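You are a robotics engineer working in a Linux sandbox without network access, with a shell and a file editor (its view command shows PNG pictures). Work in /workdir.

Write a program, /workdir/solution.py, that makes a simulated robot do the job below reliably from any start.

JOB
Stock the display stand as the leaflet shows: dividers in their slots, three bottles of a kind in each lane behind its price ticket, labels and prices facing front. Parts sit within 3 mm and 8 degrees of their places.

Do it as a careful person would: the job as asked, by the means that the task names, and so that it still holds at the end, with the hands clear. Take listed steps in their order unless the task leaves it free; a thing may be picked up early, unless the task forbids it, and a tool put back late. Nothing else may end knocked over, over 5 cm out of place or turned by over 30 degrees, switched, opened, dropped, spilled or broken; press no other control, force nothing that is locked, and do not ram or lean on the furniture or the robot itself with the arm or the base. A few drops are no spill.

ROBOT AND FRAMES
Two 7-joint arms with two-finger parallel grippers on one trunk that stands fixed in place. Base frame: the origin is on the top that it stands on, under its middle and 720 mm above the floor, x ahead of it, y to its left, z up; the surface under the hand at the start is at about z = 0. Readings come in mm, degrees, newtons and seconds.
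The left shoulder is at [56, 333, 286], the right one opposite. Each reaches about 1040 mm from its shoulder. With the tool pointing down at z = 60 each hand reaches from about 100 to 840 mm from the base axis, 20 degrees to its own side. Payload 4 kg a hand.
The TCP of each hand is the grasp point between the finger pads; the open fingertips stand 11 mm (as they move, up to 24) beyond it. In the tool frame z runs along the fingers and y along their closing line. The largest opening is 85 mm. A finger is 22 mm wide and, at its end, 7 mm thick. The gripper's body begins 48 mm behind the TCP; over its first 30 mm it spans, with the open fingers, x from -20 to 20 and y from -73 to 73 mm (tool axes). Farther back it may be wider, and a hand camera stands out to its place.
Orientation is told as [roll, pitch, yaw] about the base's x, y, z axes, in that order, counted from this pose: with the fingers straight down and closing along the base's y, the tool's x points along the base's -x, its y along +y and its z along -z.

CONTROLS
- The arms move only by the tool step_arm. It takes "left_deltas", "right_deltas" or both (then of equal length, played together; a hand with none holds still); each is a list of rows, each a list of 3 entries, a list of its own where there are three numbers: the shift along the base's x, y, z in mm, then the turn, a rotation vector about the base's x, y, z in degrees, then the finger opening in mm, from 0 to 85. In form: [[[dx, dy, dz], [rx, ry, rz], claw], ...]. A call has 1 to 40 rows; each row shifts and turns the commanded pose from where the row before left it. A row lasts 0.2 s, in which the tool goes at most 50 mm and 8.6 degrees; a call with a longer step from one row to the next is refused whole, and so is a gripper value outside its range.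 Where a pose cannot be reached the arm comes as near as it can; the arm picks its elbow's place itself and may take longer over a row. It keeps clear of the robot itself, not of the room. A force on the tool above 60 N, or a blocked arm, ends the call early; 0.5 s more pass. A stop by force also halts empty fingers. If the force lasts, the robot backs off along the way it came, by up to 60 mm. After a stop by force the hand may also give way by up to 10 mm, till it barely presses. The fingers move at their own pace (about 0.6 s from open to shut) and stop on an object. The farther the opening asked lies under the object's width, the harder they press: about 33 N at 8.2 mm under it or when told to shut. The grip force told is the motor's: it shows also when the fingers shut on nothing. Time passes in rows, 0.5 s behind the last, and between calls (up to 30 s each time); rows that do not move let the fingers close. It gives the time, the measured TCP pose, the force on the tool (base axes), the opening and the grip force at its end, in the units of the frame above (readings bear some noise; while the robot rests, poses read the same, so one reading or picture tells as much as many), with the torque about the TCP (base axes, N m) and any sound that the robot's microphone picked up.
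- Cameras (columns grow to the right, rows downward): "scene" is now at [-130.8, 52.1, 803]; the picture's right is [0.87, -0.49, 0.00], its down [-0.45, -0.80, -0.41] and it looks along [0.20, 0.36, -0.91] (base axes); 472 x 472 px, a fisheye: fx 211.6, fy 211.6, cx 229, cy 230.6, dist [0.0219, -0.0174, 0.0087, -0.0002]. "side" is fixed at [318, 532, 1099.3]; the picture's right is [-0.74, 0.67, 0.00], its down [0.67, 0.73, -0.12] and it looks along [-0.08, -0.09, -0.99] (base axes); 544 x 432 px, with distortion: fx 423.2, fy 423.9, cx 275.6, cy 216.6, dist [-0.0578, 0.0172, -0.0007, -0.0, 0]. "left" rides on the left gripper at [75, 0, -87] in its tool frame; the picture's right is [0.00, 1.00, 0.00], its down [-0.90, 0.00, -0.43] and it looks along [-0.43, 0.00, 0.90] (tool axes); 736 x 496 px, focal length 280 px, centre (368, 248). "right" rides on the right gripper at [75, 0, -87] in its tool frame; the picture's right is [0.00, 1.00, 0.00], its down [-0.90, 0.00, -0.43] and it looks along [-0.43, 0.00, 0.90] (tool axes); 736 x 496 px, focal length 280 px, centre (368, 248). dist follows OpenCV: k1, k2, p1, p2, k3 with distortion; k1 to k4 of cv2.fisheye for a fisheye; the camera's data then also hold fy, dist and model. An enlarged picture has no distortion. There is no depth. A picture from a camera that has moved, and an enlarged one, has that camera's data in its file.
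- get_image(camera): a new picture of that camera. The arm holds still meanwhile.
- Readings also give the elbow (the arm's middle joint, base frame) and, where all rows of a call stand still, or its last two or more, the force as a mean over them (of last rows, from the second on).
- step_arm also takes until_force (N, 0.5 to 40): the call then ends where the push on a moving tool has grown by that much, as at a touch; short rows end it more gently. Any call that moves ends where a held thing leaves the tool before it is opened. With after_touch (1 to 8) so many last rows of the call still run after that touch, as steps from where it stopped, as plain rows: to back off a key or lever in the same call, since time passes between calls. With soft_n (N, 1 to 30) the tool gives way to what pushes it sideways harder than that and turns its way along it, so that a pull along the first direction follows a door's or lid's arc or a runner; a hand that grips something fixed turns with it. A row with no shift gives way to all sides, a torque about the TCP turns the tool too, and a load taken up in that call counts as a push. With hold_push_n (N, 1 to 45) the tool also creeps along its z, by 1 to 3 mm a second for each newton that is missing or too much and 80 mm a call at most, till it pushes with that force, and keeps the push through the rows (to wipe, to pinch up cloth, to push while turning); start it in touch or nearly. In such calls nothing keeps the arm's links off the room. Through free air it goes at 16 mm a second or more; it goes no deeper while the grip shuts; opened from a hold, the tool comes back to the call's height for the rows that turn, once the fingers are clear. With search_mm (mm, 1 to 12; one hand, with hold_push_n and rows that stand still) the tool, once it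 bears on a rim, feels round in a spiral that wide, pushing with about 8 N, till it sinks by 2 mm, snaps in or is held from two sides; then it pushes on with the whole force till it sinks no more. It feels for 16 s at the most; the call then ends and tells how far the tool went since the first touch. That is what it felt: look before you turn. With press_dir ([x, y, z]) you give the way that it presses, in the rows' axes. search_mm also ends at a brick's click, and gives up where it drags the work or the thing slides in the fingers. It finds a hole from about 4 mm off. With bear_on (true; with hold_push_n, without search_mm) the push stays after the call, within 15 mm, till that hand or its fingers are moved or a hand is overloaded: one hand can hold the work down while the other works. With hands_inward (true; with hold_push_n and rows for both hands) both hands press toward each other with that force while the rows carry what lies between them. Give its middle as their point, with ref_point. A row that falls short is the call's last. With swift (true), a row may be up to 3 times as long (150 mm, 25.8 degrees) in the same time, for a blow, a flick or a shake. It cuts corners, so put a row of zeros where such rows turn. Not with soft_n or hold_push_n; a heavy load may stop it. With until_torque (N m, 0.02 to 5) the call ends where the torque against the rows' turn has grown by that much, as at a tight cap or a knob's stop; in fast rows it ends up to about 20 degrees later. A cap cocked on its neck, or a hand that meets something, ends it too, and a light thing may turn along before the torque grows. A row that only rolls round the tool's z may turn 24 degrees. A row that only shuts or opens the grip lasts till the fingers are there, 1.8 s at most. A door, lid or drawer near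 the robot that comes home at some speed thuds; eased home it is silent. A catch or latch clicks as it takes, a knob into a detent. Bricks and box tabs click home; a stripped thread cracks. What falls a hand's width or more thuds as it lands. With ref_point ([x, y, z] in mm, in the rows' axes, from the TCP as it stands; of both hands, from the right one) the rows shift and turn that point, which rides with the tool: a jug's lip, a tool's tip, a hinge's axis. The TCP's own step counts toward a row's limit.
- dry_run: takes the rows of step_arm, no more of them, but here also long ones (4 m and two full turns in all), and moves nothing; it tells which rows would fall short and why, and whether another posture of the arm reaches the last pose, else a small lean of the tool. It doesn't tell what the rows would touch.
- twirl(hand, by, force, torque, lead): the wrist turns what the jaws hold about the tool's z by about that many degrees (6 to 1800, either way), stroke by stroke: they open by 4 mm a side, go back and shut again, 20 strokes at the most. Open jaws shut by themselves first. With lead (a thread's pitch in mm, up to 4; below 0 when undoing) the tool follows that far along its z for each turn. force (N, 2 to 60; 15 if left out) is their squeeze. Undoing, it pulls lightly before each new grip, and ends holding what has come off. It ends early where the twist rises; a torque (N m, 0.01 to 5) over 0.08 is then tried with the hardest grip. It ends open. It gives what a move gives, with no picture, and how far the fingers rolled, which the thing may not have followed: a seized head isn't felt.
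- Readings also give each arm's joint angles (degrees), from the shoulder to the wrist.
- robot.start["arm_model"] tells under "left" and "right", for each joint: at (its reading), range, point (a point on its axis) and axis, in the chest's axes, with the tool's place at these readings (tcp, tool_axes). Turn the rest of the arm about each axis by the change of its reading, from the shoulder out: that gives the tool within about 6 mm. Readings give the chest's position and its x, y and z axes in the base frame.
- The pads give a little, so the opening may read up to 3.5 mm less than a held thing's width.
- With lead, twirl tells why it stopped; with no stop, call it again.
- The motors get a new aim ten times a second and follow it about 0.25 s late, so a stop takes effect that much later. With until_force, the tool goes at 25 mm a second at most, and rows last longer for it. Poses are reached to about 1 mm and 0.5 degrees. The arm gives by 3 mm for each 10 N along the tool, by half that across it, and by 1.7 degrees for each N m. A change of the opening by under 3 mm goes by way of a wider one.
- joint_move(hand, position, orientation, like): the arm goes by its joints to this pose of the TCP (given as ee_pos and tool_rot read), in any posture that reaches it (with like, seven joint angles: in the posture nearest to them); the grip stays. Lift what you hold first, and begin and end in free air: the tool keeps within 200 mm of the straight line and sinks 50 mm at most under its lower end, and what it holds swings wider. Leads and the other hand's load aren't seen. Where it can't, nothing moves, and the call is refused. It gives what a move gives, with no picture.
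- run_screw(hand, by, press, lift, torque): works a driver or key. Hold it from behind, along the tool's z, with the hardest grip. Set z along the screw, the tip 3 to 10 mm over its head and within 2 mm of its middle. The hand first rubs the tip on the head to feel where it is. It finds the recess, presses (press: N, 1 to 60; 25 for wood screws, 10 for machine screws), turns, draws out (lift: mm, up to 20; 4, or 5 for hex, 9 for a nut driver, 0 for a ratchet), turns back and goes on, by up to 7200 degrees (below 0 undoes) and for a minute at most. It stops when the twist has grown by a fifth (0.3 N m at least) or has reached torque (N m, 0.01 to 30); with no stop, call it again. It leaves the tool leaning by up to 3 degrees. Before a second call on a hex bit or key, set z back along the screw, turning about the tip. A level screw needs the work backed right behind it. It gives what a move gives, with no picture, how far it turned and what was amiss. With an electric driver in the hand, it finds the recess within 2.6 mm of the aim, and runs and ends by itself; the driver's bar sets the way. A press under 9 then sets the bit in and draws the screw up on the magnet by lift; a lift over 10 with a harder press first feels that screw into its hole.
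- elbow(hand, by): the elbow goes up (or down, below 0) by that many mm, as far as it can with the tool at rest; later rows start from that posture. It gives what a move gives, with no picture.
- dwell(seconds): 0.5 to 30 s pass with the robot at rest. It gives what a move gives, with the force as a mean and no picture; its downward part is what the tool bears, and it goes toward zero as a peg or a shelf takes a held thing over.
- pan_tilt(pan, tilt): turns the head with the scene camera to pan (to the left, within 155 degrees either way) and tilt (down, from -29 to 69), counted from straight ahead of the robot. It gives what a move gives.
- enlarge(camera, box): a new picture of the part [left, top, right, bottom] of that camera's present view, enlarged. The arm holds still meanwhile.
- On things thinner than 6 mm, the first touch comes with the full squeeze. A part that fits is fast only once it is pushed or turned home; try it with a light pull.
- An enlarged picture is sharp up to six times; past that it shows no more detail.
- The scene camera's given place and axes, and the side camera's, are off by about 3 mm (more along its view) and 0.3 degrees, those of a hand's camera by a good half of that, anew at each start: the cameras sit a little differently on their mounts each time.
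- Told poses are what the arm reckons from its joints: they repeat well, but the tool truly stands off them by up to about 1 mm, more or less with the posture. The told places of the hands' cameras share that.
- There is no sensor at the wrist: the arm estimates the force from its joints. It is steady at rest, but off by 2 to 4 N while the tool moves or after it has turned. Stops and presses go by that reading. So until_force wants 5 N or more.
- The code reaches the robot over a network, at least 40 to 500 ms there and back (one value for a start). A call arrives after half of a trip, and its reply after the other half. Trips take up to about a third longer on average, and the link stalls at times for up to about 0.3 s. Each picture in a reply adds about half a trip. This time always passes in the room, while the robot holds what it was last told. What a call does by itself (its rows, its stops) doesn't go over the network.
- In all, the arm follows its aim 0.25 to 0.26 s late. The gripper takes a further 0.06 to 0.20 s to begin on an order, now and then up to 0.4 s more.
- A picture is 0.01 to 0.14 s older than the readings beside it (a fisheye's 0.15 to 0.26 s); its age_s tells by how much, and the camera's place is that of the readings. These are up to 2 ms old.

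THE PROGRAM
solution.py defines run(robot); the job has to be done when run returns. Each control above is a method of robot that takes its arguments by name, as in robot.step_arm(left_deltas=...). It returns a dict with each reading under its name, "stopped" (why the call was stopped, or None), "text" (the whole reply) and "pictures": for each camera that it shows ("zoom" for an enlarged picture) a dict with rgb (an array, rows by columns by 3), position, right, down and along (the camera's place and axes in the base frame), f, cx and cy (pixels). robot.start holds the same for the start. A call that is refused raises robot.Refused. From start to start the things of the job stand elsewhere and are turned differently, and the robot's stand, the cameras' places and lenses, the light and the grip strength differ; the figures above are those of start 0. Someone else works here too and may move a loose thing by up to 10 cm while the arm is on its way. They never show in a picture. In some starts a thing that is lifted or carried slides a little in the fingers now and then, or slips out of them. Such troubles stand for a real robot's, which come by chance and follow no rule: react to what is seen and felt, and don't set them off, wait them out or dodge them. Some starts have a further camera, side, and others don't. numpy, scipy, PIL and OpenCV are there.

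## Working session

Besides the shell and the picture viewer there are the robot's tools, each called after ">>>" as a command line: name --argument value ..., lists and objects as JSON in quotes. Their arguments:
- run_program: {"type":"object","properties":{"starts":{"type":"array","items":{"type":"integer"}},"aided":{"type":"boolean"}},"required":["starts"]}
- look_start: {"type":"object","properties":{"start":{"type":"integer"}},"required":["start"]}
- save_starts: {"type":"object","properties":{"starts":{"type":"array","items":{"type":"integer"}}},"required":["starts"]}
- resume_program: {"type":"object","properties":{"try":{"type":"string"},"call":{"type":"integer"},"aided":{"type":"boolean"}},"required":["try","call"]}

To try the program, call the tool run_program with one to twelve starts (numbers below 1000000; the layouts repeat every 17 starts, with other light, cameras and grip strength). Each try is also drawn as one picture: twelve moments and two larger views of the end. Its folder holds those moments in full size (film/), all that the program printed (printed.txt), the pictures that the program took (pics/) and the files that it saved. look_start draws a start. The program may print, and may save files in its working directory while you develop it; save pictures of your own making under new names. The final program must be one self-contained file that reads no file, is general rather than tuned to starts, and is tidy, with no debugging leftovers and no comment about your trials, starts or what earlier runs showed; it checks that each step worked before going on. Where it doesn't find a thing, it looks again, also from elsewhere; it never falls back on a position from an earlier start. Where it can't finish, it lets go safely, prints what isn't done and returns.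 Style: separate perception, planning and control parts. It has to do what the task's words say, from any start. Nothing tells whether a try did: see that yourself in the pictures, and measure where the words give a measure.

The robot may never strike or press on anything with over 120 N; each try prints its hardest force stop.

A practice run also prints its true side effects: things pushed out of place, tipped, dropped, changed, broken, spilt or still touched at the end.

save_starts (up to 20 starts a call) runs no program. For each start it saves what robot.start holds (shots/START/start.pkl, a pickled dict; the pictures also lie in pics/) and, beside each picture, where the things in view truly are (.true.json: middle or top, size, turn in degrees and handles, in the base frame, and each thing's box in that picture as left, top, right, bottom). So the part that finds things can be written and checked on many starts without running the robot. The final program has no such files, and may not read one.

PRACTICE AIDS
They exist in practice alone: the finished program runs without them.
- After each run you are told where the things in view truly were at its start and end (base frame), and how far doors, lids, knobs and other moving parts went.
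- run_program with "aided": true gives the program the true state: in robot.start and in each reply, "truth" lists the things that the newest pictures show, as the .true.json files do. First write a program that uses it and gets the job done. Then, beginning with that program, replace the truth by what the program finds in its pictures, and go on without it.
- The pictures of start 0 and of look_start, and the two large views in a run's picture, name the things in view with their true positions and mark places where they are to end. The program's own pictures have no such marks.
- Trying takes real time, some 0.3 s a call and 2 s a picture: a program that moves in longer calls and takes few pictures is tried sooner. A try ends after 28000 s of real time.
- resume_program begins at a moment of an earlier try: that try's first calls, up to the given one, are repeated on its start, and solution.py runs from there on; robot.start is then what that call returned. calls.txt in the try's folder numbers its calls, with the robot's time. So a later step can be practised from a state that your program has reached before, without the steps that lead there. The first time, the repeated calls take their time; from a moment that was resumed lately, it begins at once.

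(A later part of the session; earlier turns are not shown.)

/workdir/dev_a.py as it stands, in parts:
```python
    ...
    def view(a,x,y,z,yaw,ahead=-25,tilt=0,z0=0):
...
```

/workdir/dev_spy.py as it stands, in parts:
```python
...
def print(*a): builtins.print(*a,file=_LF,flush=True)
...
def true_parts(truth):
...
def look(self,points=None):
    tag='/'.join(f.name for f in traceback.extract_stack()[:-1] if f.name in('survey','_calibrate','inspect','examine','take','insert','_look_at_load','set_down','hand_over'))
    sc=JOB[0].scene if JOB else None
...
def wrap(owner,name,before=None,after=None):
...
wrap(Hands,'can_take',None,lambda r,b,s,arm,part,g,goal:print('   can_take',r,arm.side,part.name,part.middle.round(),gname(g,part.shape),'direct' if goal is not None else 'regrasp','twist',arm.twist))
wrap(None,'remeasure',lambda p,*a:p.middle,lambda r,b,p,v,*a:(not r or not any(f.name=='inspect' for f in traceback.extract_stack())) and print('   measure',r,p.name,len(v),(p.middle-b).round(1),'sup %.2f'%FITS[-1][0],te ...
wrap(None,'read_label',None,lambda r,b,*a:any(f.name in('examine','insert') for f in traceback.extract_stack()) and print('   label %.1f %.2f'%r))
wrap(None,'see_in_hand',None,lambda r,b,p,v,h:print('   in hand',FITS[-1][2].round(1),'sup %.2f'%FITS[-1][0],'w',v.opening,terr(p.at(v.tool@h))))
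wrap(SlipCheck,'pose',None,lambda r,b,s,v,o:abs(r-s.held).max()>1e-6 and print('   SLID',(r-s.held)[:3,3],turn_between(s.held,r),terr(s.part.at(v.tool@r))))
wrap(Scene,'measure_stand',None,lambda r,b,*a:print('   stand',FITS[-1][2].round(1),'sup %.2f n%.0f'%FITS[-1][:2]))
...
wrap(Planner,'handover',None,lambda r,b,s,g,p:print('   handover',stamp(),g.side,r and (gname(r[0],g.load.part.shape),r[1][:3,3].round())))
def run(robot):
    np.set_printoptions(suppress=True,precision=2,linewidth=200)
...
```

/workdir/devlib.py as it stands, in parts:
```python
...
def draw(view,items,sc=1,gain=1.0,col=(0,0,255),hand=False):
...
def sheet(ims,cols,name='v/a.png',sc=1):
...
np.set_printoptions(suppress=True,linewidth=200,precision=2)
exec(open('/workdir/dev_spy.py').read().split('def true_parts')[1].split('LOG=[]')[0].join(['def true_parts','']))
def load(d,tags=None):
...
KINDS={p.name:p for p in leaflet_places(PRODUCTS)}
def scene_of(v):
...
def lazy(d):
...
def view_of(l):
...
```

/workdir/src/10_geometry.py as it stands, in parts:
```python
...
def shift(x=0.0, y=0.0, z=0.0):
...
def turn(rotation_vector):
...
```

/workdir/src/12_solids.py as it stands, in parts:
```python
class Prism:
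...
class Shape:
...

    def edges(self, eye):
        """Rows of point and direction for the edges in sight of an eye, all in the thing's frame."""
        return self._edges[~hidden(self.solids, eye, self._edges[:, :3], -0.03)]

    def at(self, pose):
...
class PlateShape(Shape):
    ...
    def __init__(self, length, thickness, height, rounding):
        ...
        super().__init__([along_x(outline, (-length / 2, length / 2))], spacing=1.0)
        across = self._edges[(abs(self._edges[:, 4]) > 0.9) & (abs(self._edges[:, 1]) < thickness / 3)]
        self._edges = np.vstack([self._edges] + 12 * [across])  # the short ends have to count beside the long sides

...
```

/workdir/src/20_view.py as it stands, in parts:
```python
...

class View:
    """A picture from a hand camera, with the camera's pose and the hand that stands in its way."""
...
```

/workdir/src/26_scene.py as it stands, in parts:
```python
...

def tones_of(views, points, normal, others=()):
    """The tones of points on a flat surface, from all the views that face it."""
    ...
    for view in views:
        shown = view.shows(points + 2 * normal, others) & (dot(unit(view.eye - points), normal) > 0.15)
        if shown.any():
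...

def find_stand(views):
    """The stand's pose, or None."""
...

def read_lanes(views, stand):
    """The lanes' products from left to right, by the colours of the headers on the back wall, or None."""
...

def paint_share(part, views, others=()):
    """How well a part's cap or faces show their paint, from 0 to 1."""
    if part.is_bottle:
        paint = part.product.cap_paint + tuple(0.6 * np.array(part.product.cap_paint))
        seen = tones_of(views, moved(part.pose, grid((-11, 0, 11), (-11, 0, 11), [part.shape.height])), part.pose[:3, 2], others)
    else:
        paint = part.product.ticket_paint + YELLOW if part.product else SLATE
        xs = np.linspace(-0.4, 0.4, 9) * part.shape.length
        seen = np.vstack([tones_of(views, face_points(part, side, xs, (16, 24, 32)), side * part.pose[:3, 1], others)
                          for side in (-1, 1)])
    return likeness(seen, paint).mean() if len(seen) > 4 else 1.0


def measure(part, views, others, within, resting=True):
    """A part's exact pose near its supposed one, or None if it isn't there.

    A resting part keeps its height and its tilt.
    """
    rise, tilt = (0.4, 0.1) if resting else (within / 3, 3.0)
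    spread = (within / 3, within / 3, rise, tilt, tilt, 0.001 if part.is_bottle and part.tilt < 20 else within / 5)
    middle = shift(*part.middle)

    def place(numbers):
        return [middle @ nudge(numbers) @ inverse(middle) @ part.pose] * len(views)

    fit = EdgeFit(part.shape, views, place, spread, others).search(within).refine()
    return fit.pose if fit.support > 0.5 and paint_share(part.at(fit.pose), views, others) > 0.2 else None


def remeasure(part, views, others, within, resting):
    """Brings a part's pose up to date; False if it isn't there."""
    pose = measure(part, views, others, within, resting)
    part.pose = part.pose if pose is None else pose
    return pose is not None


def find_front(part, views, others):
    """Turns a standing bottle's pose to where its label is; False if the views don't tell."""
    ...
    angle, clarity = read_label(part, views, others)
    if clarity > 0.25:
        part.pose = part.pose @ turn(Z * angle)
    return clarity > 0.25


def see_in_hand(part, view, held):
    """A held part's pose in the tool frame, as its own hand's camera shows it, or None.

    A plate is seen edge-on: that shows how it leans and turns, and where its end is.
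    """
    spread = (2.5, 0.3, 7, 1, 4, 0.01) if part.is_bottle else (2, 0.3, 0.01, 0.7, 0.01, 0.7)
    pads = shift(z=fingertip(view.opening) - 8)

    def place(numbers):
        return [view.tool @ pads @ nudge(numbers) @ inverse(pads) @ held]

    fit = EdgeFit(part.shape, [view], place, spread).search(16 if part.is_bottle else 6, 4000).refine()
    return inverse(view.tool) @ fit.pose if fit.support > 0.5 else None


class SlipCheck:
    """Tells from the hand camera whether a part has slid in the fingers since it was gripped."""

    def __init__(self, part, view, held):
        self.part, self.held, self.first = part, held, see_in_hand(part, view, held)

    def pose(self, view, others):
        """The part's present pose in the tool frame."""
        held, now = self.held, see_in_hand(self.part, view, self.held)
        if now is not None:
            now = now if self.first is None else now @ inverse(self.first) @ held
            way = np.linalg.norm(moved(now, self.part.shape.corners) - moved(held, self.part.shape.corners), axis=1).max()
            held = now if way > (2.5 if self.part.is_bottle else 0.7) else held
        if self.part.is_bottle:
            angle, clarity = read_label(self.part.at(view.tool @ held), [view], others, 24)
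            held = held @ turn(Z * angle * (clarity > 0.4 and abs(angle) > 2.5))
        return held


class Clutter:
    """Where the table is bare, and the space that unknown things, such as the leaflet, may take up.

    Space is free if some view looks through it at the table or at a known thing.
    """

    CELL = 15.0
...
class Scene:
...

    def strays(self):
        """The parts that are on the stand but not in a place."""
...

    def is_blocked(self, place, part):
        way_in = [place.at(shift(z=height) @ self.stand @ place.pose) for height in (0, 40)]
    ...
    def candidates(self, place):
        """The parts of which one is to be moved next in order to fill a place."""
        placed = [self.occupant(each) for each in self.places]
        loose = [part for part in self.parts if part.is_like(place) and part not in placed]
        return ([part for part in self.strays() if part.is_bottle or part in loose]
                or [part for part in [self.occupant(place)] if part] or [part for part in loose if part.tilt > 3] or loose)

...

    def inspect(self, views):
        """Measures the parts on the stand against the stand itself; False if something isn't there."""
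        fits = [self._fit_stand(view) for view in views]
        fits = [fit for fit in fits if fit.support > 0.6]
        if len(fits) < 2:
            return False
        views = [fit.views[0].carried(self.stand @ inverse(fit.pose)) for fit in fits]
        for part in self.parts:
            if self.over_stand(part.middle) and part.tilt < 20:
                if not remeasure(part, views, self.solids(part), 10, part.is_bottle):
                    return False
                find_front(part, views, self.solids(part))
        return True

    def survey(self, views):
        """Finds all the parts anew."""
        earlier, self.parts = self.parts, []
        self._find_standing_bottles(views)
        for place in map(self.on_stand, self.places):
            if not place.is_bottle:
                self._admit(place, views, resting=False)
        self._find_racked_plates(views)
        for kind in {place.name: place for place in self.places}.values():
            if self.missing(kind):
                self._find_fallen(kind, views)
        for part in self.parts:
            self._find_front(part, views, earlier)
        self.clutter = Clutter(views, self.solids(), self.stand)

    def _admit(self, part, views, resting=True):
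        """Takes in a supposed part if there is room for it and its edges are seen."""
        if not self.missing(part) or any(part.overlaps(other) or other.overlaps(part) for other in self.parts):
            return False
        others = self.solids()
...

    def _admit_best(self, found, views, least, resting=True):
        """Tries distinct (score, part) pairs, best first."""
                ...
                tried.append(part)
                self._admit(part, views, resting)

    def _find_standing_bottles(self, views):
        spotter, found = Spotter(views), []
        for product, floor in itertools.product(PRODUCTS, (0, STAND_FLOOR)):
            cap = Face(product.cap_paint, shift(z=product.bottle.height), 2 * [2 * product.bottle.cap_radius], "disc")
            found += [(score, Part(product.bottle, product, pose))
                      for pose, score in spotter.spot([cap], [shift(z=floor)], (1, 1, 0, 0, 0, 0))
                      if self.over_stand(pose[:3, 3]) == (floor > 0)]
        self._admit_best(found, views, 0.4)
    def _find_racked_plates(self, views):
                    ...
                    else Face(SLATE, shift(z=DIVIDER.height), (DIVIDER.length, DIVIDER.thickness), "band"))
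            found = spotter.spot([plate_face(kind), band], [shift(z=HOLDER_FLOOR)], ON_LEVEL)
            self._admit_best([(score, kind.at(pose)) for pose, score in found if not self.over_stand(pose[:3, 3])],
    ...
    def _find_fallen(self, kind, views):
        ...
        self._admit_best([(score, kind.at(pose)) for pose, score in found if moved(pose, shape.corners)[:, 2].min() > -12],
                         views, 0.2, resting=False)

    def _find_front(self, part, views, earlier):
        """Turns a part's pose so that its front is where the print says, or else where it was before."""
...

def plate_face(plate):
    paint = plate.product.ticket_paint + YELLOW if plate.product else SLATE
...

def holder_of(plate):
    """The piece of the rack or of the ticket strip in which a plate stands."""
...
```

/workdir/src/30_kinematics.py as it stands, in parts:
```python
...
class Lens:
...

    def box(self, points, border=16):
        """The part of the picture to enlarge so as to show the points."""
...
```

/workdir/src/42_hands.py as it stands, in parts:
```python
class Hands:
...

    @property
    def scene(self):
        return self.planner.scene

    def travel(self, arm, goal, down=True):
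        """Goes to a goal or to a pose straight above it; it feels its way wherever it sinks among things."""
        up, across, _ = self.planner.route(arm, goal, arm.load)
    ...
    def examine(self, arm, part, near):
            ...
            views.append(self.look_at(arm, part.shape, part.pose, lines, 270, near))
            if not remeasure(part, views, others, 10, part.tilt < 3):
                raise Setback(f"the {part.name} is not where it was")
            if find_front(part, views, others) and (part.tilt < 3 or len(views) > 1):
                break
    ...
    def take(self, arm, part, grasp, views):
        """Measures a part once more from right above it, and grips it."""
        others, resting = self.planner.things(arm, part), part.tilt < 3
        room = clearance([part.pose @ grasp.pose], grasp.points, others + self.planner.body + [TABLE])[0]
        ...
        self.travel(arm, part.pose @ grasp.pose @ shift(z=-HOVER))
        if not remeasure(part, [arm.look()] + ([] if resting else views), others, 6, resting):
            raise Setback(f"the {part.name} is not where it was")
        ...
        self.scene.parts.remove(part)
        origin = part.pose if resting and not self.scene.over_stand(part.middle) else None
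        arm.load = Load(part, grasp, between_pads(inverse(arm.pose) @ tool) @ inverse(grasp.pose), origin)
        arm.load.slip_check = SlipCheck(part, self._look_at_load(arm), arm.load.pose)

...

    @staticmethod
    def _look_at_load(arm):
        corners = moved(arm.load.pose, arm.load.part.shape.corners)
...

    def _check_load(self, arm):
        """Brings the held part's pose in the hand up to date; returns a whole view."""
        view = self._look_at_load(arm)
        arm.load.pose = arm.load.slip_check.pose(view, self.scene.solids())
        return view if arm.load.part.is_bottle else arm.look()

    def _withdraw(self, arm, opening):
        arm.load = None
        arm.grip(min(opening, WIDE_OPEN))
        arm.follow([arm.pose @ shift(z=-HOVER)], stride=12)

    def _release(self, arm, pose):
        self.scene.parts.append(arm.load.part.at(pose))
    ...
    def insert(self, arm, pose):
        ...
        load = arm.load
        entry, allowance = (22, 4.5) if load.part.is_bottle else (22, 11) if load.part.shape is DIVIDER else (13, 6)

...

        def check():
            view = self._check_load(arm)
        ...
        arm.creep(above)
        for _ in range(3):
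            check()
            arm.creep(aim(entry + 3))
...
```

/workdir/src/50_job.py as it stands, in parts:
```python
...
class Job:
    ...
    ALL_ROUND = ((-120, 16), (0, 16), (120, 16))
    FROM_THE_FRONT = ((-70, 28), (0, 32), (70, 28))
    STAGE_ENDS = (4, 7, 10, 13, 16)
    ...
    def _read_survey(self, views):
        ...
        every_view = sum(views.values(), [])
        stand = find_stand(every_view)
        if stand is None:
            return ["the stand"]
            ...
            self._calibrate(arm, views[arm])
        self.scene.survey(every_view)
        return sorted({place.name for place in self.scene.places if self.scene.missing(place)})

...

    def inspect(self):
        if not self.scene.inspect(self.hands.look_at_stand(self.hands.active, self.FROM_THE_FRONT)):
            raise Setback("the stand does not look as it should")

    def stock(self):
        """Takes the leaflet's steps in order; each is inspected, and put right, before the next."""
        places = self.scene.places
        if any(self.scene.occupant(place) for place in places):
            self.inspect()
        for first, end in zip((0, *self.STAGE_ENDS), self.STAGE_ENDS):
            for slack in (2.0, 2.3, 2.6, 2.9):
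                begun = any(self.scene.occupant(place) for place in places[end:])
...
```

View /workdir/v/a.png

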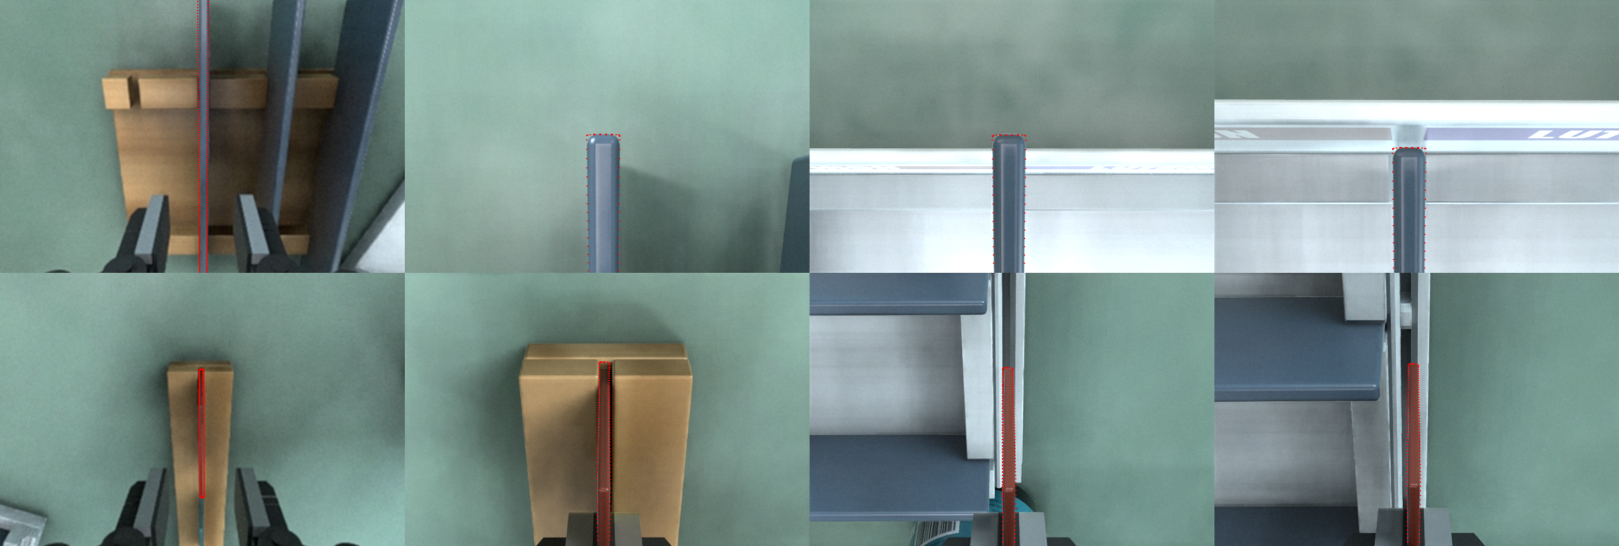

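```bash
cd /workdir && python3 - <<'E'
import re
def sub(f,a,b):
    s=open(f).read(); assert a in s,(f,a); open(f,'w').write(s.replace(a,b))
def between(f,a,b,new):
    s=open(f).read(); i=s.index(a); j=s.index(b,i); open(f,'w').write(s[:i]+new+s[j:])
open('ed.py','w').write('''def sub(f,a,b):
    f=glob.glob('/workdir/src/'+f+'*')[0] if f[0].isdigit() else f
    s=open(f).read(); assert a in s,(f,a); open(f,'w').write(s.replace(a,b))
def between(f,a,b,new):
    f=glob.glob('/workdir/src/'+f+'*')[0] if f[0].isdigit() else f
    s=open(f).read(); i=s.index(a); j=s.index(b,i); open(f,'w').write(s[:i]+new+s[j:])
import glob
''')
exec(open('ed.py').read())
between('12','        across = self._edges[','\n    def edges(self, eye):\n        edges = super().edges(eye)\n        return edges[self.solids','')
between('26','def find_stand(','def read_lanes','''def find_stand(views, last=None, stocked=()):
    """The stand's pose, or None. It is first sought where it was last; stocked are its parts, in its frame."""
    def fitted(pose):
        parts = [solid for part in stocked for solid in part.at(pose @ part.pose).solids]
        return fit_pose(STAND, best_views(views, moved(pose, STAND.core), most=4), pose, (3, 3, 0.3, 0.05, 0.05, 1), 10, parts)

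    fits = [] if last is None else [fitted(last)]
    if not fits or fits[0].support < 0.55:
        bare = [Face(WHITE, upright(0, 0, STAND_FLOOR, 90), (170, 232), "band"),
                Face(WHITE, shift(z=48) @ turn(X * 14), (232, 209), "band")]
        wall = Face(shaded(WHITE), shift(0, 100, 44) @ turn(X * 90), (232, 60))
        spotter = Spotter(views)
        for faces in [bare] + bool(stocked) * [[part_face(part, part.pose) for part in [*stocked[-4:][::-1], stocked[0]]] + [wall]]:
            pose, score = spotter.spot(faces, [np.eye(4)], ON_LEVEL)[0]
            fits += [fitted(pose @ turn(Z * yaw)) for yaw in (0, 180) if score > 0.12]
    best = max(fits, key=lambda fit: fit.support, default=None)
    return upright(*best.pose[:2, 3], 0, heading(best.pose[:3, 0])) if best and best.support > 0.42 else None


''')
between('26','def paint_share(','def find_front','''def paint_share(part, views, others=()):
    """How well a part's cap or faces show their paint, from 0 to 1; 1 if they are out of sight."""
    if part.is_bottle:
        seen = tones_of(views, moved(part.pose, grid((-11, 0, 11), (-11, 0, 11), [part.shape.height])), part.pose[:3, 2], others)
    else:
        xs = np.linspace(-0.4, 0.4, 9) * part.shape.length
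        seen = np.vstack([tones_of(views, face_points(part, side, xs, (14, 22, 30)), side * part.pose[:3, 1], others, 0.3)
                          for side in (-1, 1)])
    return likeness(seen, shaded(part_face(part).paint)).mean() if len(seen) > 4 else 1.0


def freedom(part, within):
    """How far a part may be off in its own axes: one that stands keeps its height and stays upright."""
    rise, tilt = (0.4, 0.1) if part.stands else (within / 3, 3.0)
    return within / 3, within / 3, rise, tilt, tilt, 0.001 if part.is_bottle else max(tilt, within / 5)


def fit_part(part, views, others, within, spread=None):
    middle = shift(z=part.shape.height / 2)

    def place(numbers):
        return [part.pose @ middle @ nudge(numbers) @ inverse(middle)] * len(views)

    return EdgeFit(part.shape, views, place, spread or freedom(part, within), others).search(within).refine()


def measure(part, views, others, within, spread=None):
    """Brings a part's pose up to date; False if it isn't there."""
    fit = fit_part(part, views, others, within, spread)
    found = fit.support > 0.45 and paint_share(part.at(fit.pose), views, others) > 0.2
    part.pose = fit.pose if found else part.pose
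    return found


''')
between('26','def see_in_hand(','class Clutter','''def see_in_hand(part, view, held):
    """A held part's pose in the tool frame, as its own hand's camera shows it, or None."""
    spread = (2.5, 0.3, 7, 1, 4, 0.01) if part.is_bottle else (0.01, 0.3, 0.01, 0.7, 0.01, 0.7)
    pads = shift(z=fingertip(view.opening) - 8)

    def place(numbers):
        return [view.tool @ pads @ nudge(numbers) @ inverse(pads) @ held]

    fit = EdgeFit(part.shape, [view], place, spread).search(16 if part.is_bottle else 3, 4000).refine()
    return inverse(view.tool) @ fit.pose if fit.support > 0.5 else None


def find_end(plate, view):
    """How far a held plate, seen edge-on, is shifted along itself: its end is where its even colour stops."""
    eye = moved(inverse(plate.pose), view.eye)
    side, height = np.sign(view.tool[:3, 0] @ plate.pose[:3, 0]), plate.shape.height
    end_face = max((side * eye[0] - plate.shape.length / 2) * height / max(eye[2] - height, 1), 0)
    steps = np.arange(-9, 9, 0.1)
    line = grid(side * (plate.shape.length / 2 + steps), np.linspace(-0.25, 0.25, 5) * plate.shape.thickness, [0 if end_face else height])
    if not view.shows(moved(plate.pose, line)).all():
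        return 0.0
    colours = view.colours(moved(plate.pose, line)).reshape(len(steps), -1, 3).mean(1)
    change = np.maximum(6 * np.linalg.norm(ndimage.gaussian_filter1d(colours, 2.5, axis=0, order=1), axis=1) - 2.5, 0)
    edge, inward = change / (change + 8), steps[:, None] - steps
    corner = (abs(inward - end_face) < 1.5) & (inward > 1.5)
    merit = edge + 0.5 * (edge * corner).max(1) - (edge * ((inward > 1.5) & ~corner)).max(1) - 0.005 * steps**2
    return side * steps[merit.argmax()] if merit.max() > 0.15 else 0.0


class SlipCheck:
    """Tells from the hand camera how a part sits in the fingers. A bottle is compared with a first view."""

    def __init__(self, part, held, view=None):
        self.part, self.held, self.first = part, held, view and see_in_hand(part, view, held)

    def pose(self, view, others):
        """The part's present pose in the tool frame."""
        part, held, now = self.part, self.held, see_in_hand(self.part, view, self.held)
        if not part.is_bottle:
            return held if now is None else now @ shift(x=find_end(part.at(view.tool @ now), view))
        if now is not None:
            now = now if self.first is None else now @ inverse(self.first) @ held
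            held = now if gap(now, held) > 2.5 else held
        angle, clarity = read_label(part.at(view.tool @ held), [view], others, 24)
        return held @ turn(Z * angle * (clarity > 0.4 and abs(angle) > 2.5))


''')
between('26','def plate_face(','def holder_of','''def part_face(part, pose=np.eye(4)):
    """The top of a bottle's cap, or the face of a plate."""
    shape = part.shape
    if part.is_bottle:
        return Face(part.product.cap_paint, pose @ shift(z=shape.height), 2 * [2 * shape.cap_radius], "disc")
    paint = part.product.ticket_paint + YELLOW if part.product else SLATE
    return Face(paint, pose @ shift(z=shape.height / 2) @ turn(X * 90), (shape.length, shape.height))


''')
sub('26','plate_face(','part_face(')
sub('26','def tones_of(views, points, normal, others=()):','def tones_of(views, points, normal, others=(), facing=0.15):')
sub('26','normal) > 0.15)','normal) > facing)')
sub('20','class View:','''def shaded(paint):
    """A paint as it may also look in deep shade."""
    return np.vstack([np.multiply(paint, light) for light in (1, 0.6, 0.3) if light > 0.5 or np.max(paint) < 0.5])


class View:''')
sub('16','''    @property
    def twins''','''    @property
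    def stands(self):
        return self.tilt < 2.5

    @property
    def twins''')
E
cat > /tmp/a.py <<'E'
exec(open('devlib.py').read())
SEATED=(0.3,0.2,4,1.5,2,0.15)
for d in sys.argv[1:]:
  L=lazy(d); I=[l for l in L if l['tag']=='inspect']; print(d)
  for k in range(0,len(I),3):
    V=[view_of(l) for l in I[k:k+3]]; sc=scene_of(V[0]); S,P=true_parts(V[0].l['truth'])
    sc.parts=[sc.on_stand(p) for p in sc.places if sc.occupant(p)]
    fits=[sc._fit_stand(v) for v in V]; W=[f.views[0].carried(sc.stand@inverse(f.pose)) for f in fits]; out=['%.2f'%min(f.support for f in fits)]
    for pl in sc.places[:7]:
        p=sc.on_stand(pl); o=sc.solids(sc.occupant(pl)); f=fit_part(p,W,o,8,SEATED); f0=fit_part(p,W,o,2,(0.3,0.2,.1,1.5,.05,0.15))
        t=[q for q in V[0].l['truth'] if np.linalg.norm(q['centre']-p.middle)<15 and 'stand' not in q['name']]
        out.append('| %s %.1f/%.0f s%.0f/%.0f p%.0f'%('%.0f'%t[0]['centre'][2] if t else '--',*p.at(f.pose).miss(p),100*f.support,100*f0.support,100*paint_share(p.at(f.pose),W,o)))
    print(*out)
  out=[]
  for l in L:
    if l['tag'].endswith('_load') and 'hand_over' not in l['tag']:
        v=view_of(l); p=KINDS[l['load'][0]]
        if l['tag'].startswith('take'): h0=l['load'][1]; out.append('|'+p.name[-1])
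        h=see_in_hand(p,v,h0); out.append('-' if h is None else '%.1f'%find_end(p.at(v.tool@h),v))
  print(*out)
E
python3 /tmp/a.py runs/009_start1 runs/009_start0 runs/009_start16
```

```text
runs/009_start1
0.80 | 36 1.9/0 s89/73 p80 | 36 0.1/0 s91/90 p79 | 36 0.2/0 s92/91 p89 | 36 0.3/1 s80/78 p88 | -- 12.8/3 s62/35 p100 | -- 12.8/3 s62/38 p100 | -- 15.3/1 s62/35 p100
0.92 | 36 1.8/0 s92/79 p82 | 36 0.3/0 s95/96 p87 | 36 0.3/0 s94/96 p94 | 36 0.4/0 s96/90 p84 | -- 10.1/1 s63/60 p100 | -- 10.0/2 s67/64 p100 | -- 8.4/1 s75/56 p100
0.85 | 36 2.6/1 s86/57 p84 | 36 0.7/1 s82/73 p85 | 36 0.7/1 s84/64 p91 | 36 0.6/1 s72/68 p88 | 35 0.4/0 s89/89 p100 | 35 4.5/3 s87/83 p100 | 35 4.8/2 s85/90 p100
|r 0.5 1.4 2.2 |r 0.1 -0.7 1.0 |r -0.5 -0.6 0.6 |r -0.9 -0.9 -1.0 |r 4.9 3.9 4.4 |t 0.2 -0.0 -0.8 |t -3.5 -0.5 -1.1 |t -2.5 -0.2 -0.5 |r -0.1 -0.3 0.0 |r 0.0 0.0 0.0
runs/009_start0
0.93 | 36 2.5/0 s92/95 p78 | 42 5.8/4 s91/68 p77 | 36 0.3/1 s93/93 p78 | 36 0.3/0 s98/98 p82 | -- 11.2/2 s57/41 p100 | -- 5.0/2 s80/52 p100 | -- 5.9/2 s73/46 p100
0.84 | 45 4.9/5 s55/45 p84 | 36 0.1/0 s93/93 p80 | 42 5.7/4 s81/50 p81 | 36 3.7/1 s98/96 p90 | -- 13.6/3 s70/37 p100 | -- 13.3/3 s66/32 p100 | -- 13.6/3 s70/38 p100
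0.95 | 36 2.6/0 s91/96 p79 | 36 0.0/1 s97/97 p77 | 36 0.2/1 s97/95 p80 | 36 0.1/0 s98/98 p86 | -- 5.3/0 s80/67 p100 | -- 5.0/0 s95/93 p100 | -- 4.0/1 s87/89 p100
0.95 | 36 3.4/0 s97/97 p79 | 36 0.2/1 s99/99 p80 | 42 6.0/4 s86/75 p79 | 36 0.1/1 s97/97 p82 | -- 10.9/0 s71/80 p100 | -- 11.0/0 s82/88 p100 | -- 10.3/1 s93/89 p100
0.94 | 36 2.6/0 s94/95 p79 | 36 0.2/1 s96/96 p78 | 42 5.8/4 s83/75 p78 | 36 0.3/1 s96/94 p84 | 35 4.2/2 s90/83 p100 | 35 3.5/2 s91/85 p100 | 35 10.9/1 s96/93 p100
0.92 | 36 1.6/0 s93/96 p78 | 36 0.8/0 s94/65 p81 | 42 6.5/4 s93/75 p81 | 42 6.0/3 s88/73 p90 | 35 0.7/1 s99/97 p100 | 35 0.9/1 s96/96 p100 | 35 3.1/2 s95/96 p100
|r - 0.3 -0.0 |r -6.5 -0.2 0.2 |r -0.3 -0.1 -0.2 |r -0.1 0.4 0.8 |r - -1.2 0.0 |r 0.0 0.0 0.0 |r - 0.0 0.0 |r - 0.0 - |r 0.0 0.0 0.0 |r 0.9 1.5 1.4 |r - 0.0 0.0 |r - 0.0 0.0 |r 0.4 0.4 0.4 |r - 0.0 0.0 |r - 0.0 0.0 |r 0.1 0.4 0.1 |t 3.0 8.2 8.4 |t 0.0 -0.2 -0.8 |t 2.3 -0.1 0.4 |r - 0.0 0.0 |r 0.0 0.0 0.0 |r -0.7 -1.0 -0.7
runs/009_start16
0.96 | 36 2.8/1 s91/97 p85 | 36 0.1/0 s96/96 p89 | 36 0.3/0 s98/98 p90 | 36 0.4/1 s95/93 p94 | -- 13.2/1 s89/57 p100 | -- 13.1/1 s91/68 p100 | -- 13.1/1 s87/77 p100
0.96 | 36 2.9/1 s94/97 p89 | 36 0.1/0 s96/96 p88 | 36 0.3/0 s98/98 p86 | 36 0.6/1 s98/99 p87 | -- 8.1/1 s66/61 p100 | -- 8.0/1 s70/57 p100 | -- 10.1/0 s83/52 p100
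0.95 | 36 3.2/2 s98/95 p89 | 36 0.2/0 s95/95 p91 | 36 0.3/0 s97/97 p83 | 36 0.7/1 s99/99 p86 | -- 7.2/1 s85/54 p100 | -- 7.2/1 s90/67 p100 | -- 7.1/1 s86/58 p100
0.96 | 36 3.1/1 s96/92 p87 | 36 0.1/0 s97/97 p93 | 36 0.2/1 s98/98 p87 | 36 0.6/1 s98/98 p87 | -- 12.4/1 s73/41 p100 | -- 12.3/1 s72/62 p100 | -- 10.6/0 s85/38 p100
0.94 | 36 3.7/2 s68/85 p83 | 36 0.1/0 s93/92 p80 | 36 0.1/1 s96/96 p83 | 36 0.2/1 s97/96 p85 | 35 2.2/2 s80/86 p100 | 35 1.5/1 s95/90 p100 | 35 2.2/0 s86/85 p100
|r 0.3 1.4 1.7 |r 0.0 8.5 1.0 |r -0.1 -0.0 -0.0 |r 0.0 0.0 0.0 |r 0.0 0.0 0.0 |r 0.0 0.0 0.0 |r 0.0 0.0 0.0 |r 0.0 0.0 0.0 |t 0.5 -7.6 -7.4 |t -2.2 -0.8 -0.8 |t 0.1 0.0 0.0 |r -3.6 0.0 0.0 |r 0.0 0.0 0.0
```

```bash
cd /workdir && cat > /tmp/b.py <<'E'
exec(open('devlib.py').read())
SEATED=(0.3,0.2,4,1.5,2,0.15); ims=[]
for d in ['runs/009_start0','runs/009_start16','runs/009_start1']:
  L=lazy(d)
  for l in L:
    if l['tag'].endswith('_load') and 'hand_over' not in l['tag']:
        v=view_of(l); p=KINDS[l['load'][0]]
        if l['tag'].startswith('take'): h0=l['load'][1]; continue
        if gap(h0,l['load'][1])>8: h0=l['load'][1]
        h=see_in_hand(p,v,h0); e=0 if h is None else find_end(p.at(v.tool@h),v)
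        if abs(e)>2.5 or h is None: print(d,l['n'],e); ims.append(draw(v,[(p.shape,v.tool@h0)],gain=1.5))
L=lazy('runs/009_start16'); V=[view_of(l) for l in L if l['tag']=='inspect'][6:9]; sc=scene_of(V[0]); sc.parts=[sc.on_stand(p) for p in sc.places if sc.occupant(p)]
fits=[sc._fit_stand(v) for v in V]; W=[f.views[0].carried(sc.stand@inverse(f.pose)) for f in fits]; p=sc.parts[0]; f=fit_part(p,W,sc.solids(p),8,SEATED); print(f.numbers)
ims=ims[:3]+[draw(v,[(p.shape,p.pose)],gain=1.3) for v in W]
sheet(ims,3,sc=.75)
E
python3 /tmp/b.py
```

```text
runs/009_start0 292 0
runs/009_start16 101 8.500000000000002
runs/009_start1 190 3.900000000000018
runs/009_start1 194 4.400000000000016
[ 0.19  0.07 -3.22 -1.52  0.17  0.11]
```

View /workdir/v/a.png

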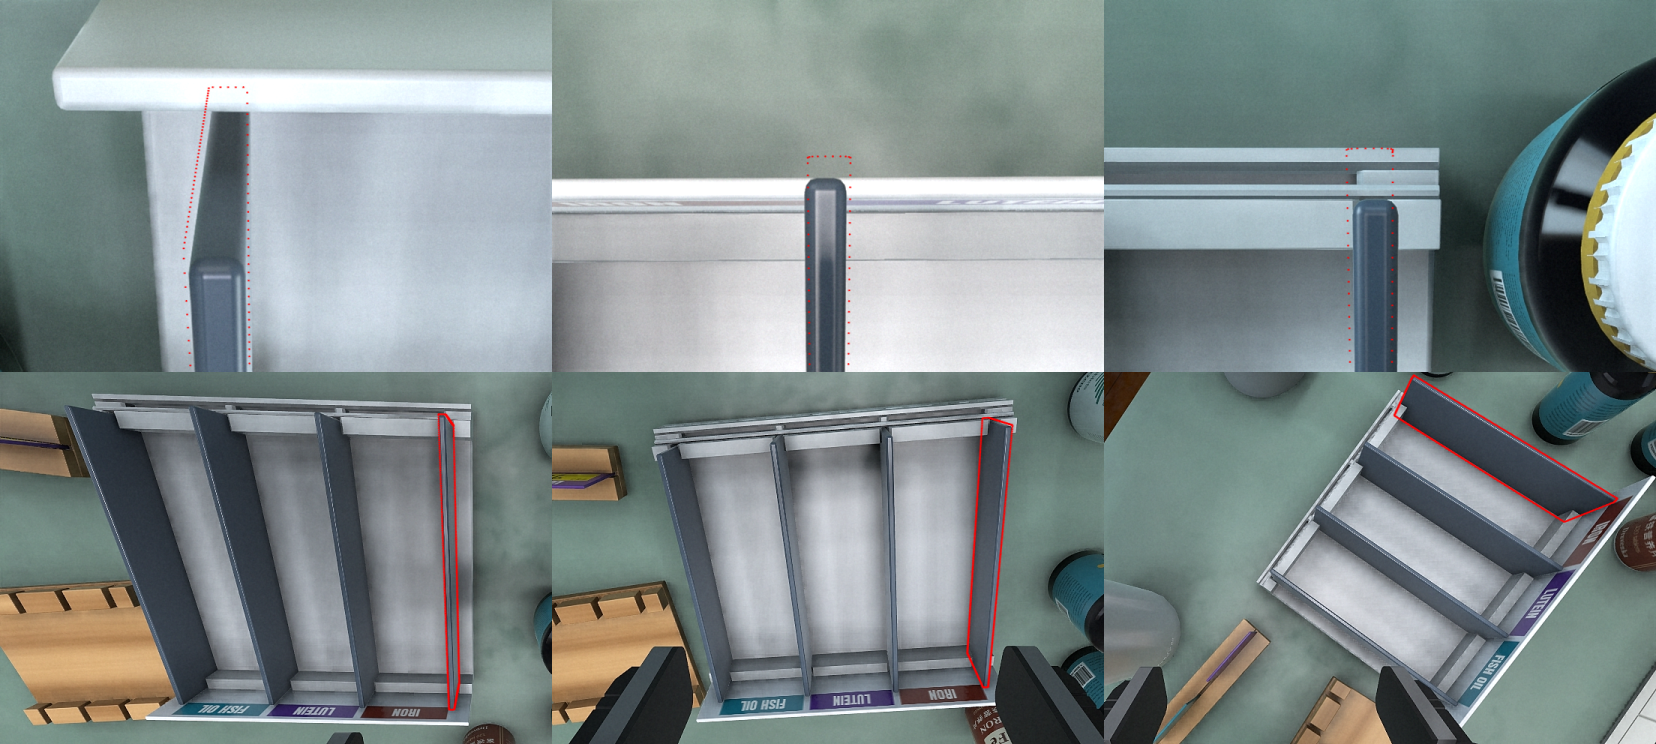

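```bash
cd /workdir && python3 - <<'E'
exec(open('ed.py').read())
between('26','def find_end(','class SlipCheck','''def find_end(plate, view, others):
    """How far a held plate, seen edge-on, is shifted along itself: at its end, its hue and its two sides stop."""
    shape, side = plate.shape, np.sign(view.tool[:3, 0] @ plate.pose[:3, 0])
    end_face_seen = side * moved(inverse(plate.pose), view.eye)[0] > shape.length / 2
    steps, half = np.arange(-14, 14, 0.1), shape.thickness / 2
    points = moved(plate.pose, grid(side * (shape.length / 2 + steps), (-half - 0.7, 0.5 - half, 0, half - 0.5, half + 0.7),
                                    [0 if end_face_seen else shape.height])).reshape(len(steps), 5, 3)
    if not view.shows(points[abs(steps) < 2, 2], others).all():
        return 0.0
    seen = ndimage.gaussian_filter1d(view.tones(points), 2.5, axis=0)
    own = seen[:, 1:4].mean(1)
    sides = np.linalg.norm(seen[:, (0, 4)] - seen[:, (1, 3)], axis=-1).min(1)
    hue = np.linalg.norm((own - np.median(own[steps < -8], axis=0))[:, 1:], axis=1) / (0.4 * np.hypot(*own[0, 1:]) + 0.15)
    inside = sides**2 / (sides**2 + 0.005) * np.exp(-hue**2)
    change = np.linalg.norm(np.gradient(own, axis=0), axis=1)
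    merit = -50 * ndimage.gaussian_filter1d(inside, 20, order=1) + 0.5 * change / (change + 0.03) - 0.004 * steps**2
    return side * steps[merit.argmax()] if merit.max() > 0.45 else 0.0


''')
sub('26','''            return held if now is None else now @ shift(x=find_end(part.at(view.tool @ now), view))
''','''            now = held if now is None else now
            along = shift(x=find_end(part.at(view.tool @ now), view, others))
            self.held = held @ along
            return now @ along
''')
between('26','    def inspect(self, views):','    def _admit_best','''    def inspect(self, views):
        """Measures the parts in the stand against the stand itself; False if something isn't there."""
        fits = [fit for fit in map(self._fit_stand, views) if fit.support > 0.55]
        if len(fits) < 2:
            return False
        views, count = [fit.views[0].carried(self.stand @ inverse(fit.pose)) for fit in fits], len(self.parts)
        for place, part in [(place, self.occupant(place)) for place in self.places if self.occupant(place)]:
            others = self.solids(part)
            if not (measure(part, views, others, 10) if part.is_bottle else find_seat(part, self.on_stand(place), views, others)):
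                self.parts.remove(part)
            find_front(part, views, others)
        return len(self.parts) == count

    def survey(self, views):
        """Finds anew all the parts but those that are in their places."""
        self.parts = [part for part in map(self.occupant, self.places) if part]
        self._find_standing_bottles(views)
        self._find_racked_plates(views)
        for kind in {place.name: place for place in self.places}.values():
            if self.missing(kind):
                self._find_fallen(kind, views)
        for part in self.loose():
            self._find_front(part, views)
        self.clutter = Clutter(views, self.solids(), self.stand)

    def _admit(self, part, views):
        """Takes in a supposed part if there is room for it and its edges are seen."""
        if self.missing(part) and not any(part.overlaps(other) or other.overlaps(part) for other in self.parts):
            others = self.solids()
            if measure(part, best_views(views, moved(part.pose, part.shape.core), others), others, 8):
                self.parts.append(part)

''')
sub('26','def _admit_best(self, found, views, least, resting=True):','def _admit_best(self, found, views, least):')
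sub('26','self._admit(part, views, resting)','self._admit(part.at(part.pose), views)')
sub('26','views, 0.2, resting=False)','views, 0.2)')
sub('26','''            cap = Face(product.cap_paint, shift(z=product.bottle.height), 2 * [2 * product.bottle.cap_radius], "disc")
            found += [(score, Part(product.bottle, product, pose))
                      for pose, score in spotter.spot([cap], [shift(z=floor)], (1, 1, 0, 0, 0, 0))
                      if self.over_stand(pose[:3, 3]) == (floor > 0)]''','''            kind = Part(product.bottle, product, np.eye(4))
            found += [(score, kind.at(pose)) for pose, score in spotter.spot([part_face(kind)], [shift(z=floor)], (1, 1, 0, 0, 0, 0))
                      if self.over_stand(pose[:3, 3]) == (floor > 0) and self.missing(kind)]''')
sub('26','spotter, found = Spotter(views), []','spotter, found = Spotter(views, self.part_solids()), []')
between('26','    def _find_front(self','def part_face','''    def _find_front(self, part, views):
        """Turns a part's pose so that its top is up and its front is where the print says."""
        others = self.solids(part)
        views = best_views(views, moved(part.pose, part.shape.core), others, 10)
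        if not part.is_bottle and part.tilt > 90:
            part.pose = part.flipped(X)
        if part.shape is TICKET:
            part.pose = read_ticket(part, views, others)
        find_front(part, views, others, 0)


''')
sub('26','''def find_front(part, views, others):''','''def find_seat(plate, place, views, others):
    """Gives a plate the pose of its place, or a raised one if it has not gone home; False if it isn't there."""
    plate.pose = place.pose
    fit = fit_part(plate, views, others, 10, (0.3, 0.2, 4, 1.0, 2, 0.15))
    home = fit_part(plate, views, others, 2, (0.5, 0.3, 0.1, 1.5, 0.05, 0.15))
    rise = moved(inverse(place.pose) @ fit.pose, grid((-plate.shape.length / 2, plate.shape.length / 2), [0], [0]))[:, 2].max()
    if rise > 6 and fit.support > max(home.support + 0.04, 0.5) and fit.count > 150:
        plate.pose = fit.pose
    return paint_share(plate, views, others) > 0.15


def find_front(part, views, others, least=0.25):''')
sub('26','''    if clarity > 0.25:
        part.pose = part.pose @ turn(Z * angle)
    return clarity > 0.25''','''    if clarity > least:
        part.pose = part.pose @ turn(Z * angle)
    return clarity > least''')
between('26','    def strays(self):','    def is_blocked','''    def loose(self):
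        """The parts that are not in a place."""
        placed = [self.occupant(place) for place in self.places]
        return [part for part in self.parts if part not in placed]

    def strays(self):
        return [part for part in self.loose() if self.over_stand(moved(part.pose, part.shape.skin)).any()]

''')
sub('26','''        placed = [self.occupant(each) for each in self.places]
        loose = [part for part in self.parts if part.is_like(place) and part not in placed]
''','''        loose = [part for part in self.loose() if part.is_like(place)]
''')
sub('26','if part.tilt > 3] or loose','if not part.stands] or loose')
sub('42','remeasure(part, views, others, 10, part.tilt < 3)','measure(part, views, others, 10)')
sub('42','(part.tilt < 3 or len(views) > 1)','(part.stands or len(views) > 1)')
sub('42','others, resting = self.planner.things(arm, part), part.tilt < 3','others = self.planner.things(arm, part)')
sub('42','remeasure(part, [arm.look()] + ([] if resting else views), others, 6, resting)','measure(part, [arm.look()] + ([] if part.is_bottle and part.stands else views), others, 6)')
sub('42','if resting and not','if part.stands and not')
sub('42','SlipCheck(part, self._look_at_load(arm), arm.load.pose)','SlipCheck(part, arm.load.pose, arm.look() if part.is_bottle else None)')
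between('42','    @staticmethod\n    def _look_at_load','    def _withdraw','''    def _check_load(self, arm):
        """Brings the held part's pose in the hand up to date; returns a whole view."""
        load, view = arm.load, arm.look()
        if load.part.is_bottle:
            load.pose = load.slip_check.pose(view, self.scene.solids())
        elif load.grasp.final:
            corners = load.part.shape.corners
            near_end = moved(arm.pose @ load.pose, corners[corners[:, 0] * load.pose[0, 0] > 0])
            load.pose = load.slip_check.pose(arm.look(near_end), self.scene.solids())
        return view

''')
between('42','        entry, allowance = (22','        def check','''        entry = 13 if load.part.shape is TICKET else 22
        lean_on_wall = 0.8 * (load.part.shape is DIVIDER)

        def aim(height, back=lean_on_wall):
            return self.scene.stand @ shift(0, back, height) @ pose @ inverse(load.pose)

''')
sub('42','''        for _ in range(3):
            check()''','''        for allowance in (4.0, 4.0, 8.0) if load.part.is_bottle else (2.5, 2.5, entry / 2):
            check()''')
sub('30','border=16','border=45')
sub('50','''        stand = find_stand(every_view)
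''','''        stocked = [place for place in self.scene.places if self.scene.occupant(place)] if self.scene else []
        stand = find_stand(every_view, self.scene and self.scene.stand, stocked)
''')
sub('50','''        self.scene.survey(every_view)
''','''        if stocked:
            self.inspect()
        self.scene.survey(every_view)
''')
between('50','    def inspect(self):','    def stock','''    def inspect(self):
        return self.scene.inspect(self.hands.look_at_stand(self.hands.active, self.FRONT_AND_SIDES))

''')
sub('50','''        if any(self.scene.occupant(place) for place in places):
            self.inspect()
''','')
sub('50','''                self.inspect()

    def fill''','''                if not self.inspect():
                    raise Setback("the stand does not look as it should")

    def fill''')
sub('50','FROM_THE_FRONT = ((-70, 28), (0, 32), (70, 28))','FRONT_AND_SIDES = ((-115, 28), (0, 42), (115, 28))')
sub('dev_spy.py',"wrap(None,'remeasure'","wrap(None,'find_end',None,lambda r,b,*a:print('   end %.1f'%r))\nwrap(None,'measure'")
sub('dev_spy.py',"(not r or not any(f.name=='inspect' for f in traceback.extract_stack()))","any(f.name in('examine','take') or f.name=='inspect' and not r for f in traceback.extract_stack())")
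sub('dev_spy.py',"abs(r-s.held).max()>1e-6 and","s.part.is_bottle and abs(r-s.held).max()>1e-6 and")
sub('dev_spy.py',"'_look_at_load'","'_check_load'")
sub('dev_spy.py',"def run(robot):","Job.MOST_SETBACKS=3\ndef run(robot):")
sub('dev_spy.py',"            s.n+=1;","            if s.t>1500: raise SystemError('too long')\n            s.n+=1;")
E
cat > /tmp/b.py <<'E'
exec(open('devlib.py').read())
for d in ['runs/009_start0','runs/009_start16','runs/009_start1']:
  L=lazy(d); out=[]
  for l in L:
    if l['tag'].endswith('_load'):
        v=view_of(l); p=KINDS[l['load'][0]]
        if 'take' in l['tag']: h0=l['load'][1]; out.append('|'+p.name[-1]); continue
        for dx in (0,-5,5):
            h=see_in_hand(p,v,h0); h=(h0 if h is None else h)@shift(x=dx); e=find_end(p.at(v.tool@h),v,scene_of(v).solids()); out.append('%.1f'%(e+dx) if e else '-')
        out.append(' ')
  print(*out)
  S=[l for l in L if l['tag']=='survey']
  for k in (16,):
    V=[view_of(l) for l in S[k:k+16]]; sc=scene_of(V[0]); st=[p for p in sc.places if sc.occupant(p)]; SUP=[]
    _r=EdgeFit.refine
    def refine(s,*a): _r(s,*a); SUP.append(s.support); return s
    EdgeFit.refine=refine
    for last in (sc.stand,None):
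        t=time.time(); r=find_stand(V,last,st); print(len(st),r is not None and (gap(r,sc.stand),turn_between(r,sc.stand)),np.round(SUP,2),time.time()-t)
    EdgeFit.refine=_r
E
python3 /tmp/b.py
```

```text
|r 4.2 4.1 4.2   9.4 -0.0 9.5   |r 1.7 1.7 1.7   5.6 5.5 -   |r 0.0 0.0 0.1   -0.1 -0.2 -0.1   |r 0.5 0.4 0.5   0.8 0.7 0.8   |r -1.3 -1.3 -1.3   - - -   |r 0.6 -4.9 -   - - -   |r -3.0 - -3.0   -0.5 - -0.5   |r -0.9 -0.9 -0.9   - - -   |r 0.9 - 1.0   - - -0.9   |r 1.4 1.3 1.4   1.5 1.5 1.6   |r -1.5 -1.5 -1.5   - - -   |r 0.1 - 0.1   0.6 - 0.6   |r 0.5 0.5 0.5   0.6 0.5 0.6   |r -1.6 -1.6 -1.6   - - -   |r -0.8 - -0.7   0.0 - 0.1   |r 0.4 0.4 0.4   0.2 0.2 0.2   |t |t |t 1.4 0.0 1.5   0.7 -0.7 0.8   |t -0.2 -0.2 -0.2   -0.7 - 8.7   |t -0.1 -0.1 -0.1   0.5 0.5 0.5   |r -0.4 -0.5 -0.4   - - -   |r -8.3 - -   - - -2.5   |r -0.9 -0.9 -0.9   -0.6 -0.7 -0.6  
7 (0.3913962294901866, array([0.01, 0.01, 0.24])) [0.75] 0.1515052318572998
7 (0.48198639581178293, array([0.01, 0.01, 0.27])) [0.75 0.48 0.43 0.71 0.66] 12.085638999938965
|r 1.2 1.2 1.2   1.5 1.5 1.5   |r 2.0 2.0 2.0   1.1 1.0 1.1   |r -0.2 -0.2 -0.2   -0.1 -0.2 -0.1   |r 2.0 2.0 -   0.4 - -   |r 0.2 0.1 0.2   0.4 0.4 0.4   |r 0.6 0.6 0.6   0.7 0.7 0.7   |r -0.0 -0.0 -0.0   0.4 0.4 0.4   |r -0.5 -0.5 -0.5   -0.4 -0.4 -0.4   |t |t |t -0.7 -0.7 -0.7   -0.9 -0.9 -0.9   |t -0.8 -0.8 -0.7   -0.8 - -0.8   |t |t |t |t 1.0 1.0 1.1   1.7 1.7 1.7   |r -3.0 -3.0 -3.0   -2.9 -3.0 -2.9   |r - - -   2.1 - 2.1  
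7 (1.5094593857319574, array([ 0.01, -0.01, -0.18])) [0.89] 0.1413743495941162
7 (1.6259780833233415, array([ 0.01, -0.01, -0.13])) [0.89 0.47 0.46 0.86 0.65] 11.824254035949707
|r 2.0 5.8 2.0   2.1 - 2.1   |r -1.4 -1.4 -1.4   -1.3 -1.3 -1.3   |r -1.3 -1.3 -4.5   -1.4 -1.4 -1.3   |r -0.8 -0.8 -0.8   -1.0 -1.0 -1.0   |r 3.5 3.5 3.5   4.3 4.2 4.3   |t -0.1 -0.2 -0.1   -0.8 -0.9 -0.8   |t -0.6 -0.6 -0.5   -1.1 -1.2 -1.1   |t -0.3 -0.3 -0.2   -0.5 -0.5 -0.4   |r -0.4 -0.4 -0.4   -0.3 -0.3 -0.3   |r -0.6 -0.6 -0.5   -0.7 -0.7 -0.6  
7 (1.7199372860936915, array([ 0.  , -0.02, -0.1 ])) [0.77] 0.1416933536529541
7 (1.597571959186065, array([ 0.  , -0.02, -0.13])) [0.77 0.38 0.42 0.8  0.5 ] 12.341044664382935
```

```bash
cd /workdir && cat > /tmp/b.py <<'E'
exec(open('devlib.py').read())
ims=[]
for d in ['runs/009_start0','runs/009_start16','runs/009_start1']:
  L=lazy(d); out=[]
  for l in L:
    if l['tag'].endswith('_load'):
        v=view_of(l); p=KINDS[l['load'][0]]
        if 'take' in l['tag']: h0=l['load'][1]; continue
        E=[]
        for dx in (0,-5,5):
            h=see_in_hand(p,v,h0); h=(h0 if h is None else h)@shift(x=dx); e=find_end(p.at(v.tool@h),v,scene_of(v).solids())
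            if e: E.append(e+dx)
        if E and (np.ptp(E)>1 or max(np.abs(E))>3.1): print(l['n'],np.round(E,1)); ims.append(draw(v,[(p.shape,v.tool@h0)],gain=1.5)[:,268:468])
sheet(ims,6,sc=1)
E
python3 /tmp/b.py
```

```text
75 [4.2 4.1 4.2]
79 [ 9.4 -0.   9.5]
104 [5.6 5.5]
222 [ 0.6 -4.9]
598 [1.4 0.  1.5]
602 [ 0.7 -0.7  0.8]
628 [-0.7  8.7]
716 [-8.3]
77 [2.  5.8 2. ]
127 [-1.3 -1.3 -4.5]
190 [3.5 3.5 3.5]
194 [4.3 4.2 4.3]
```

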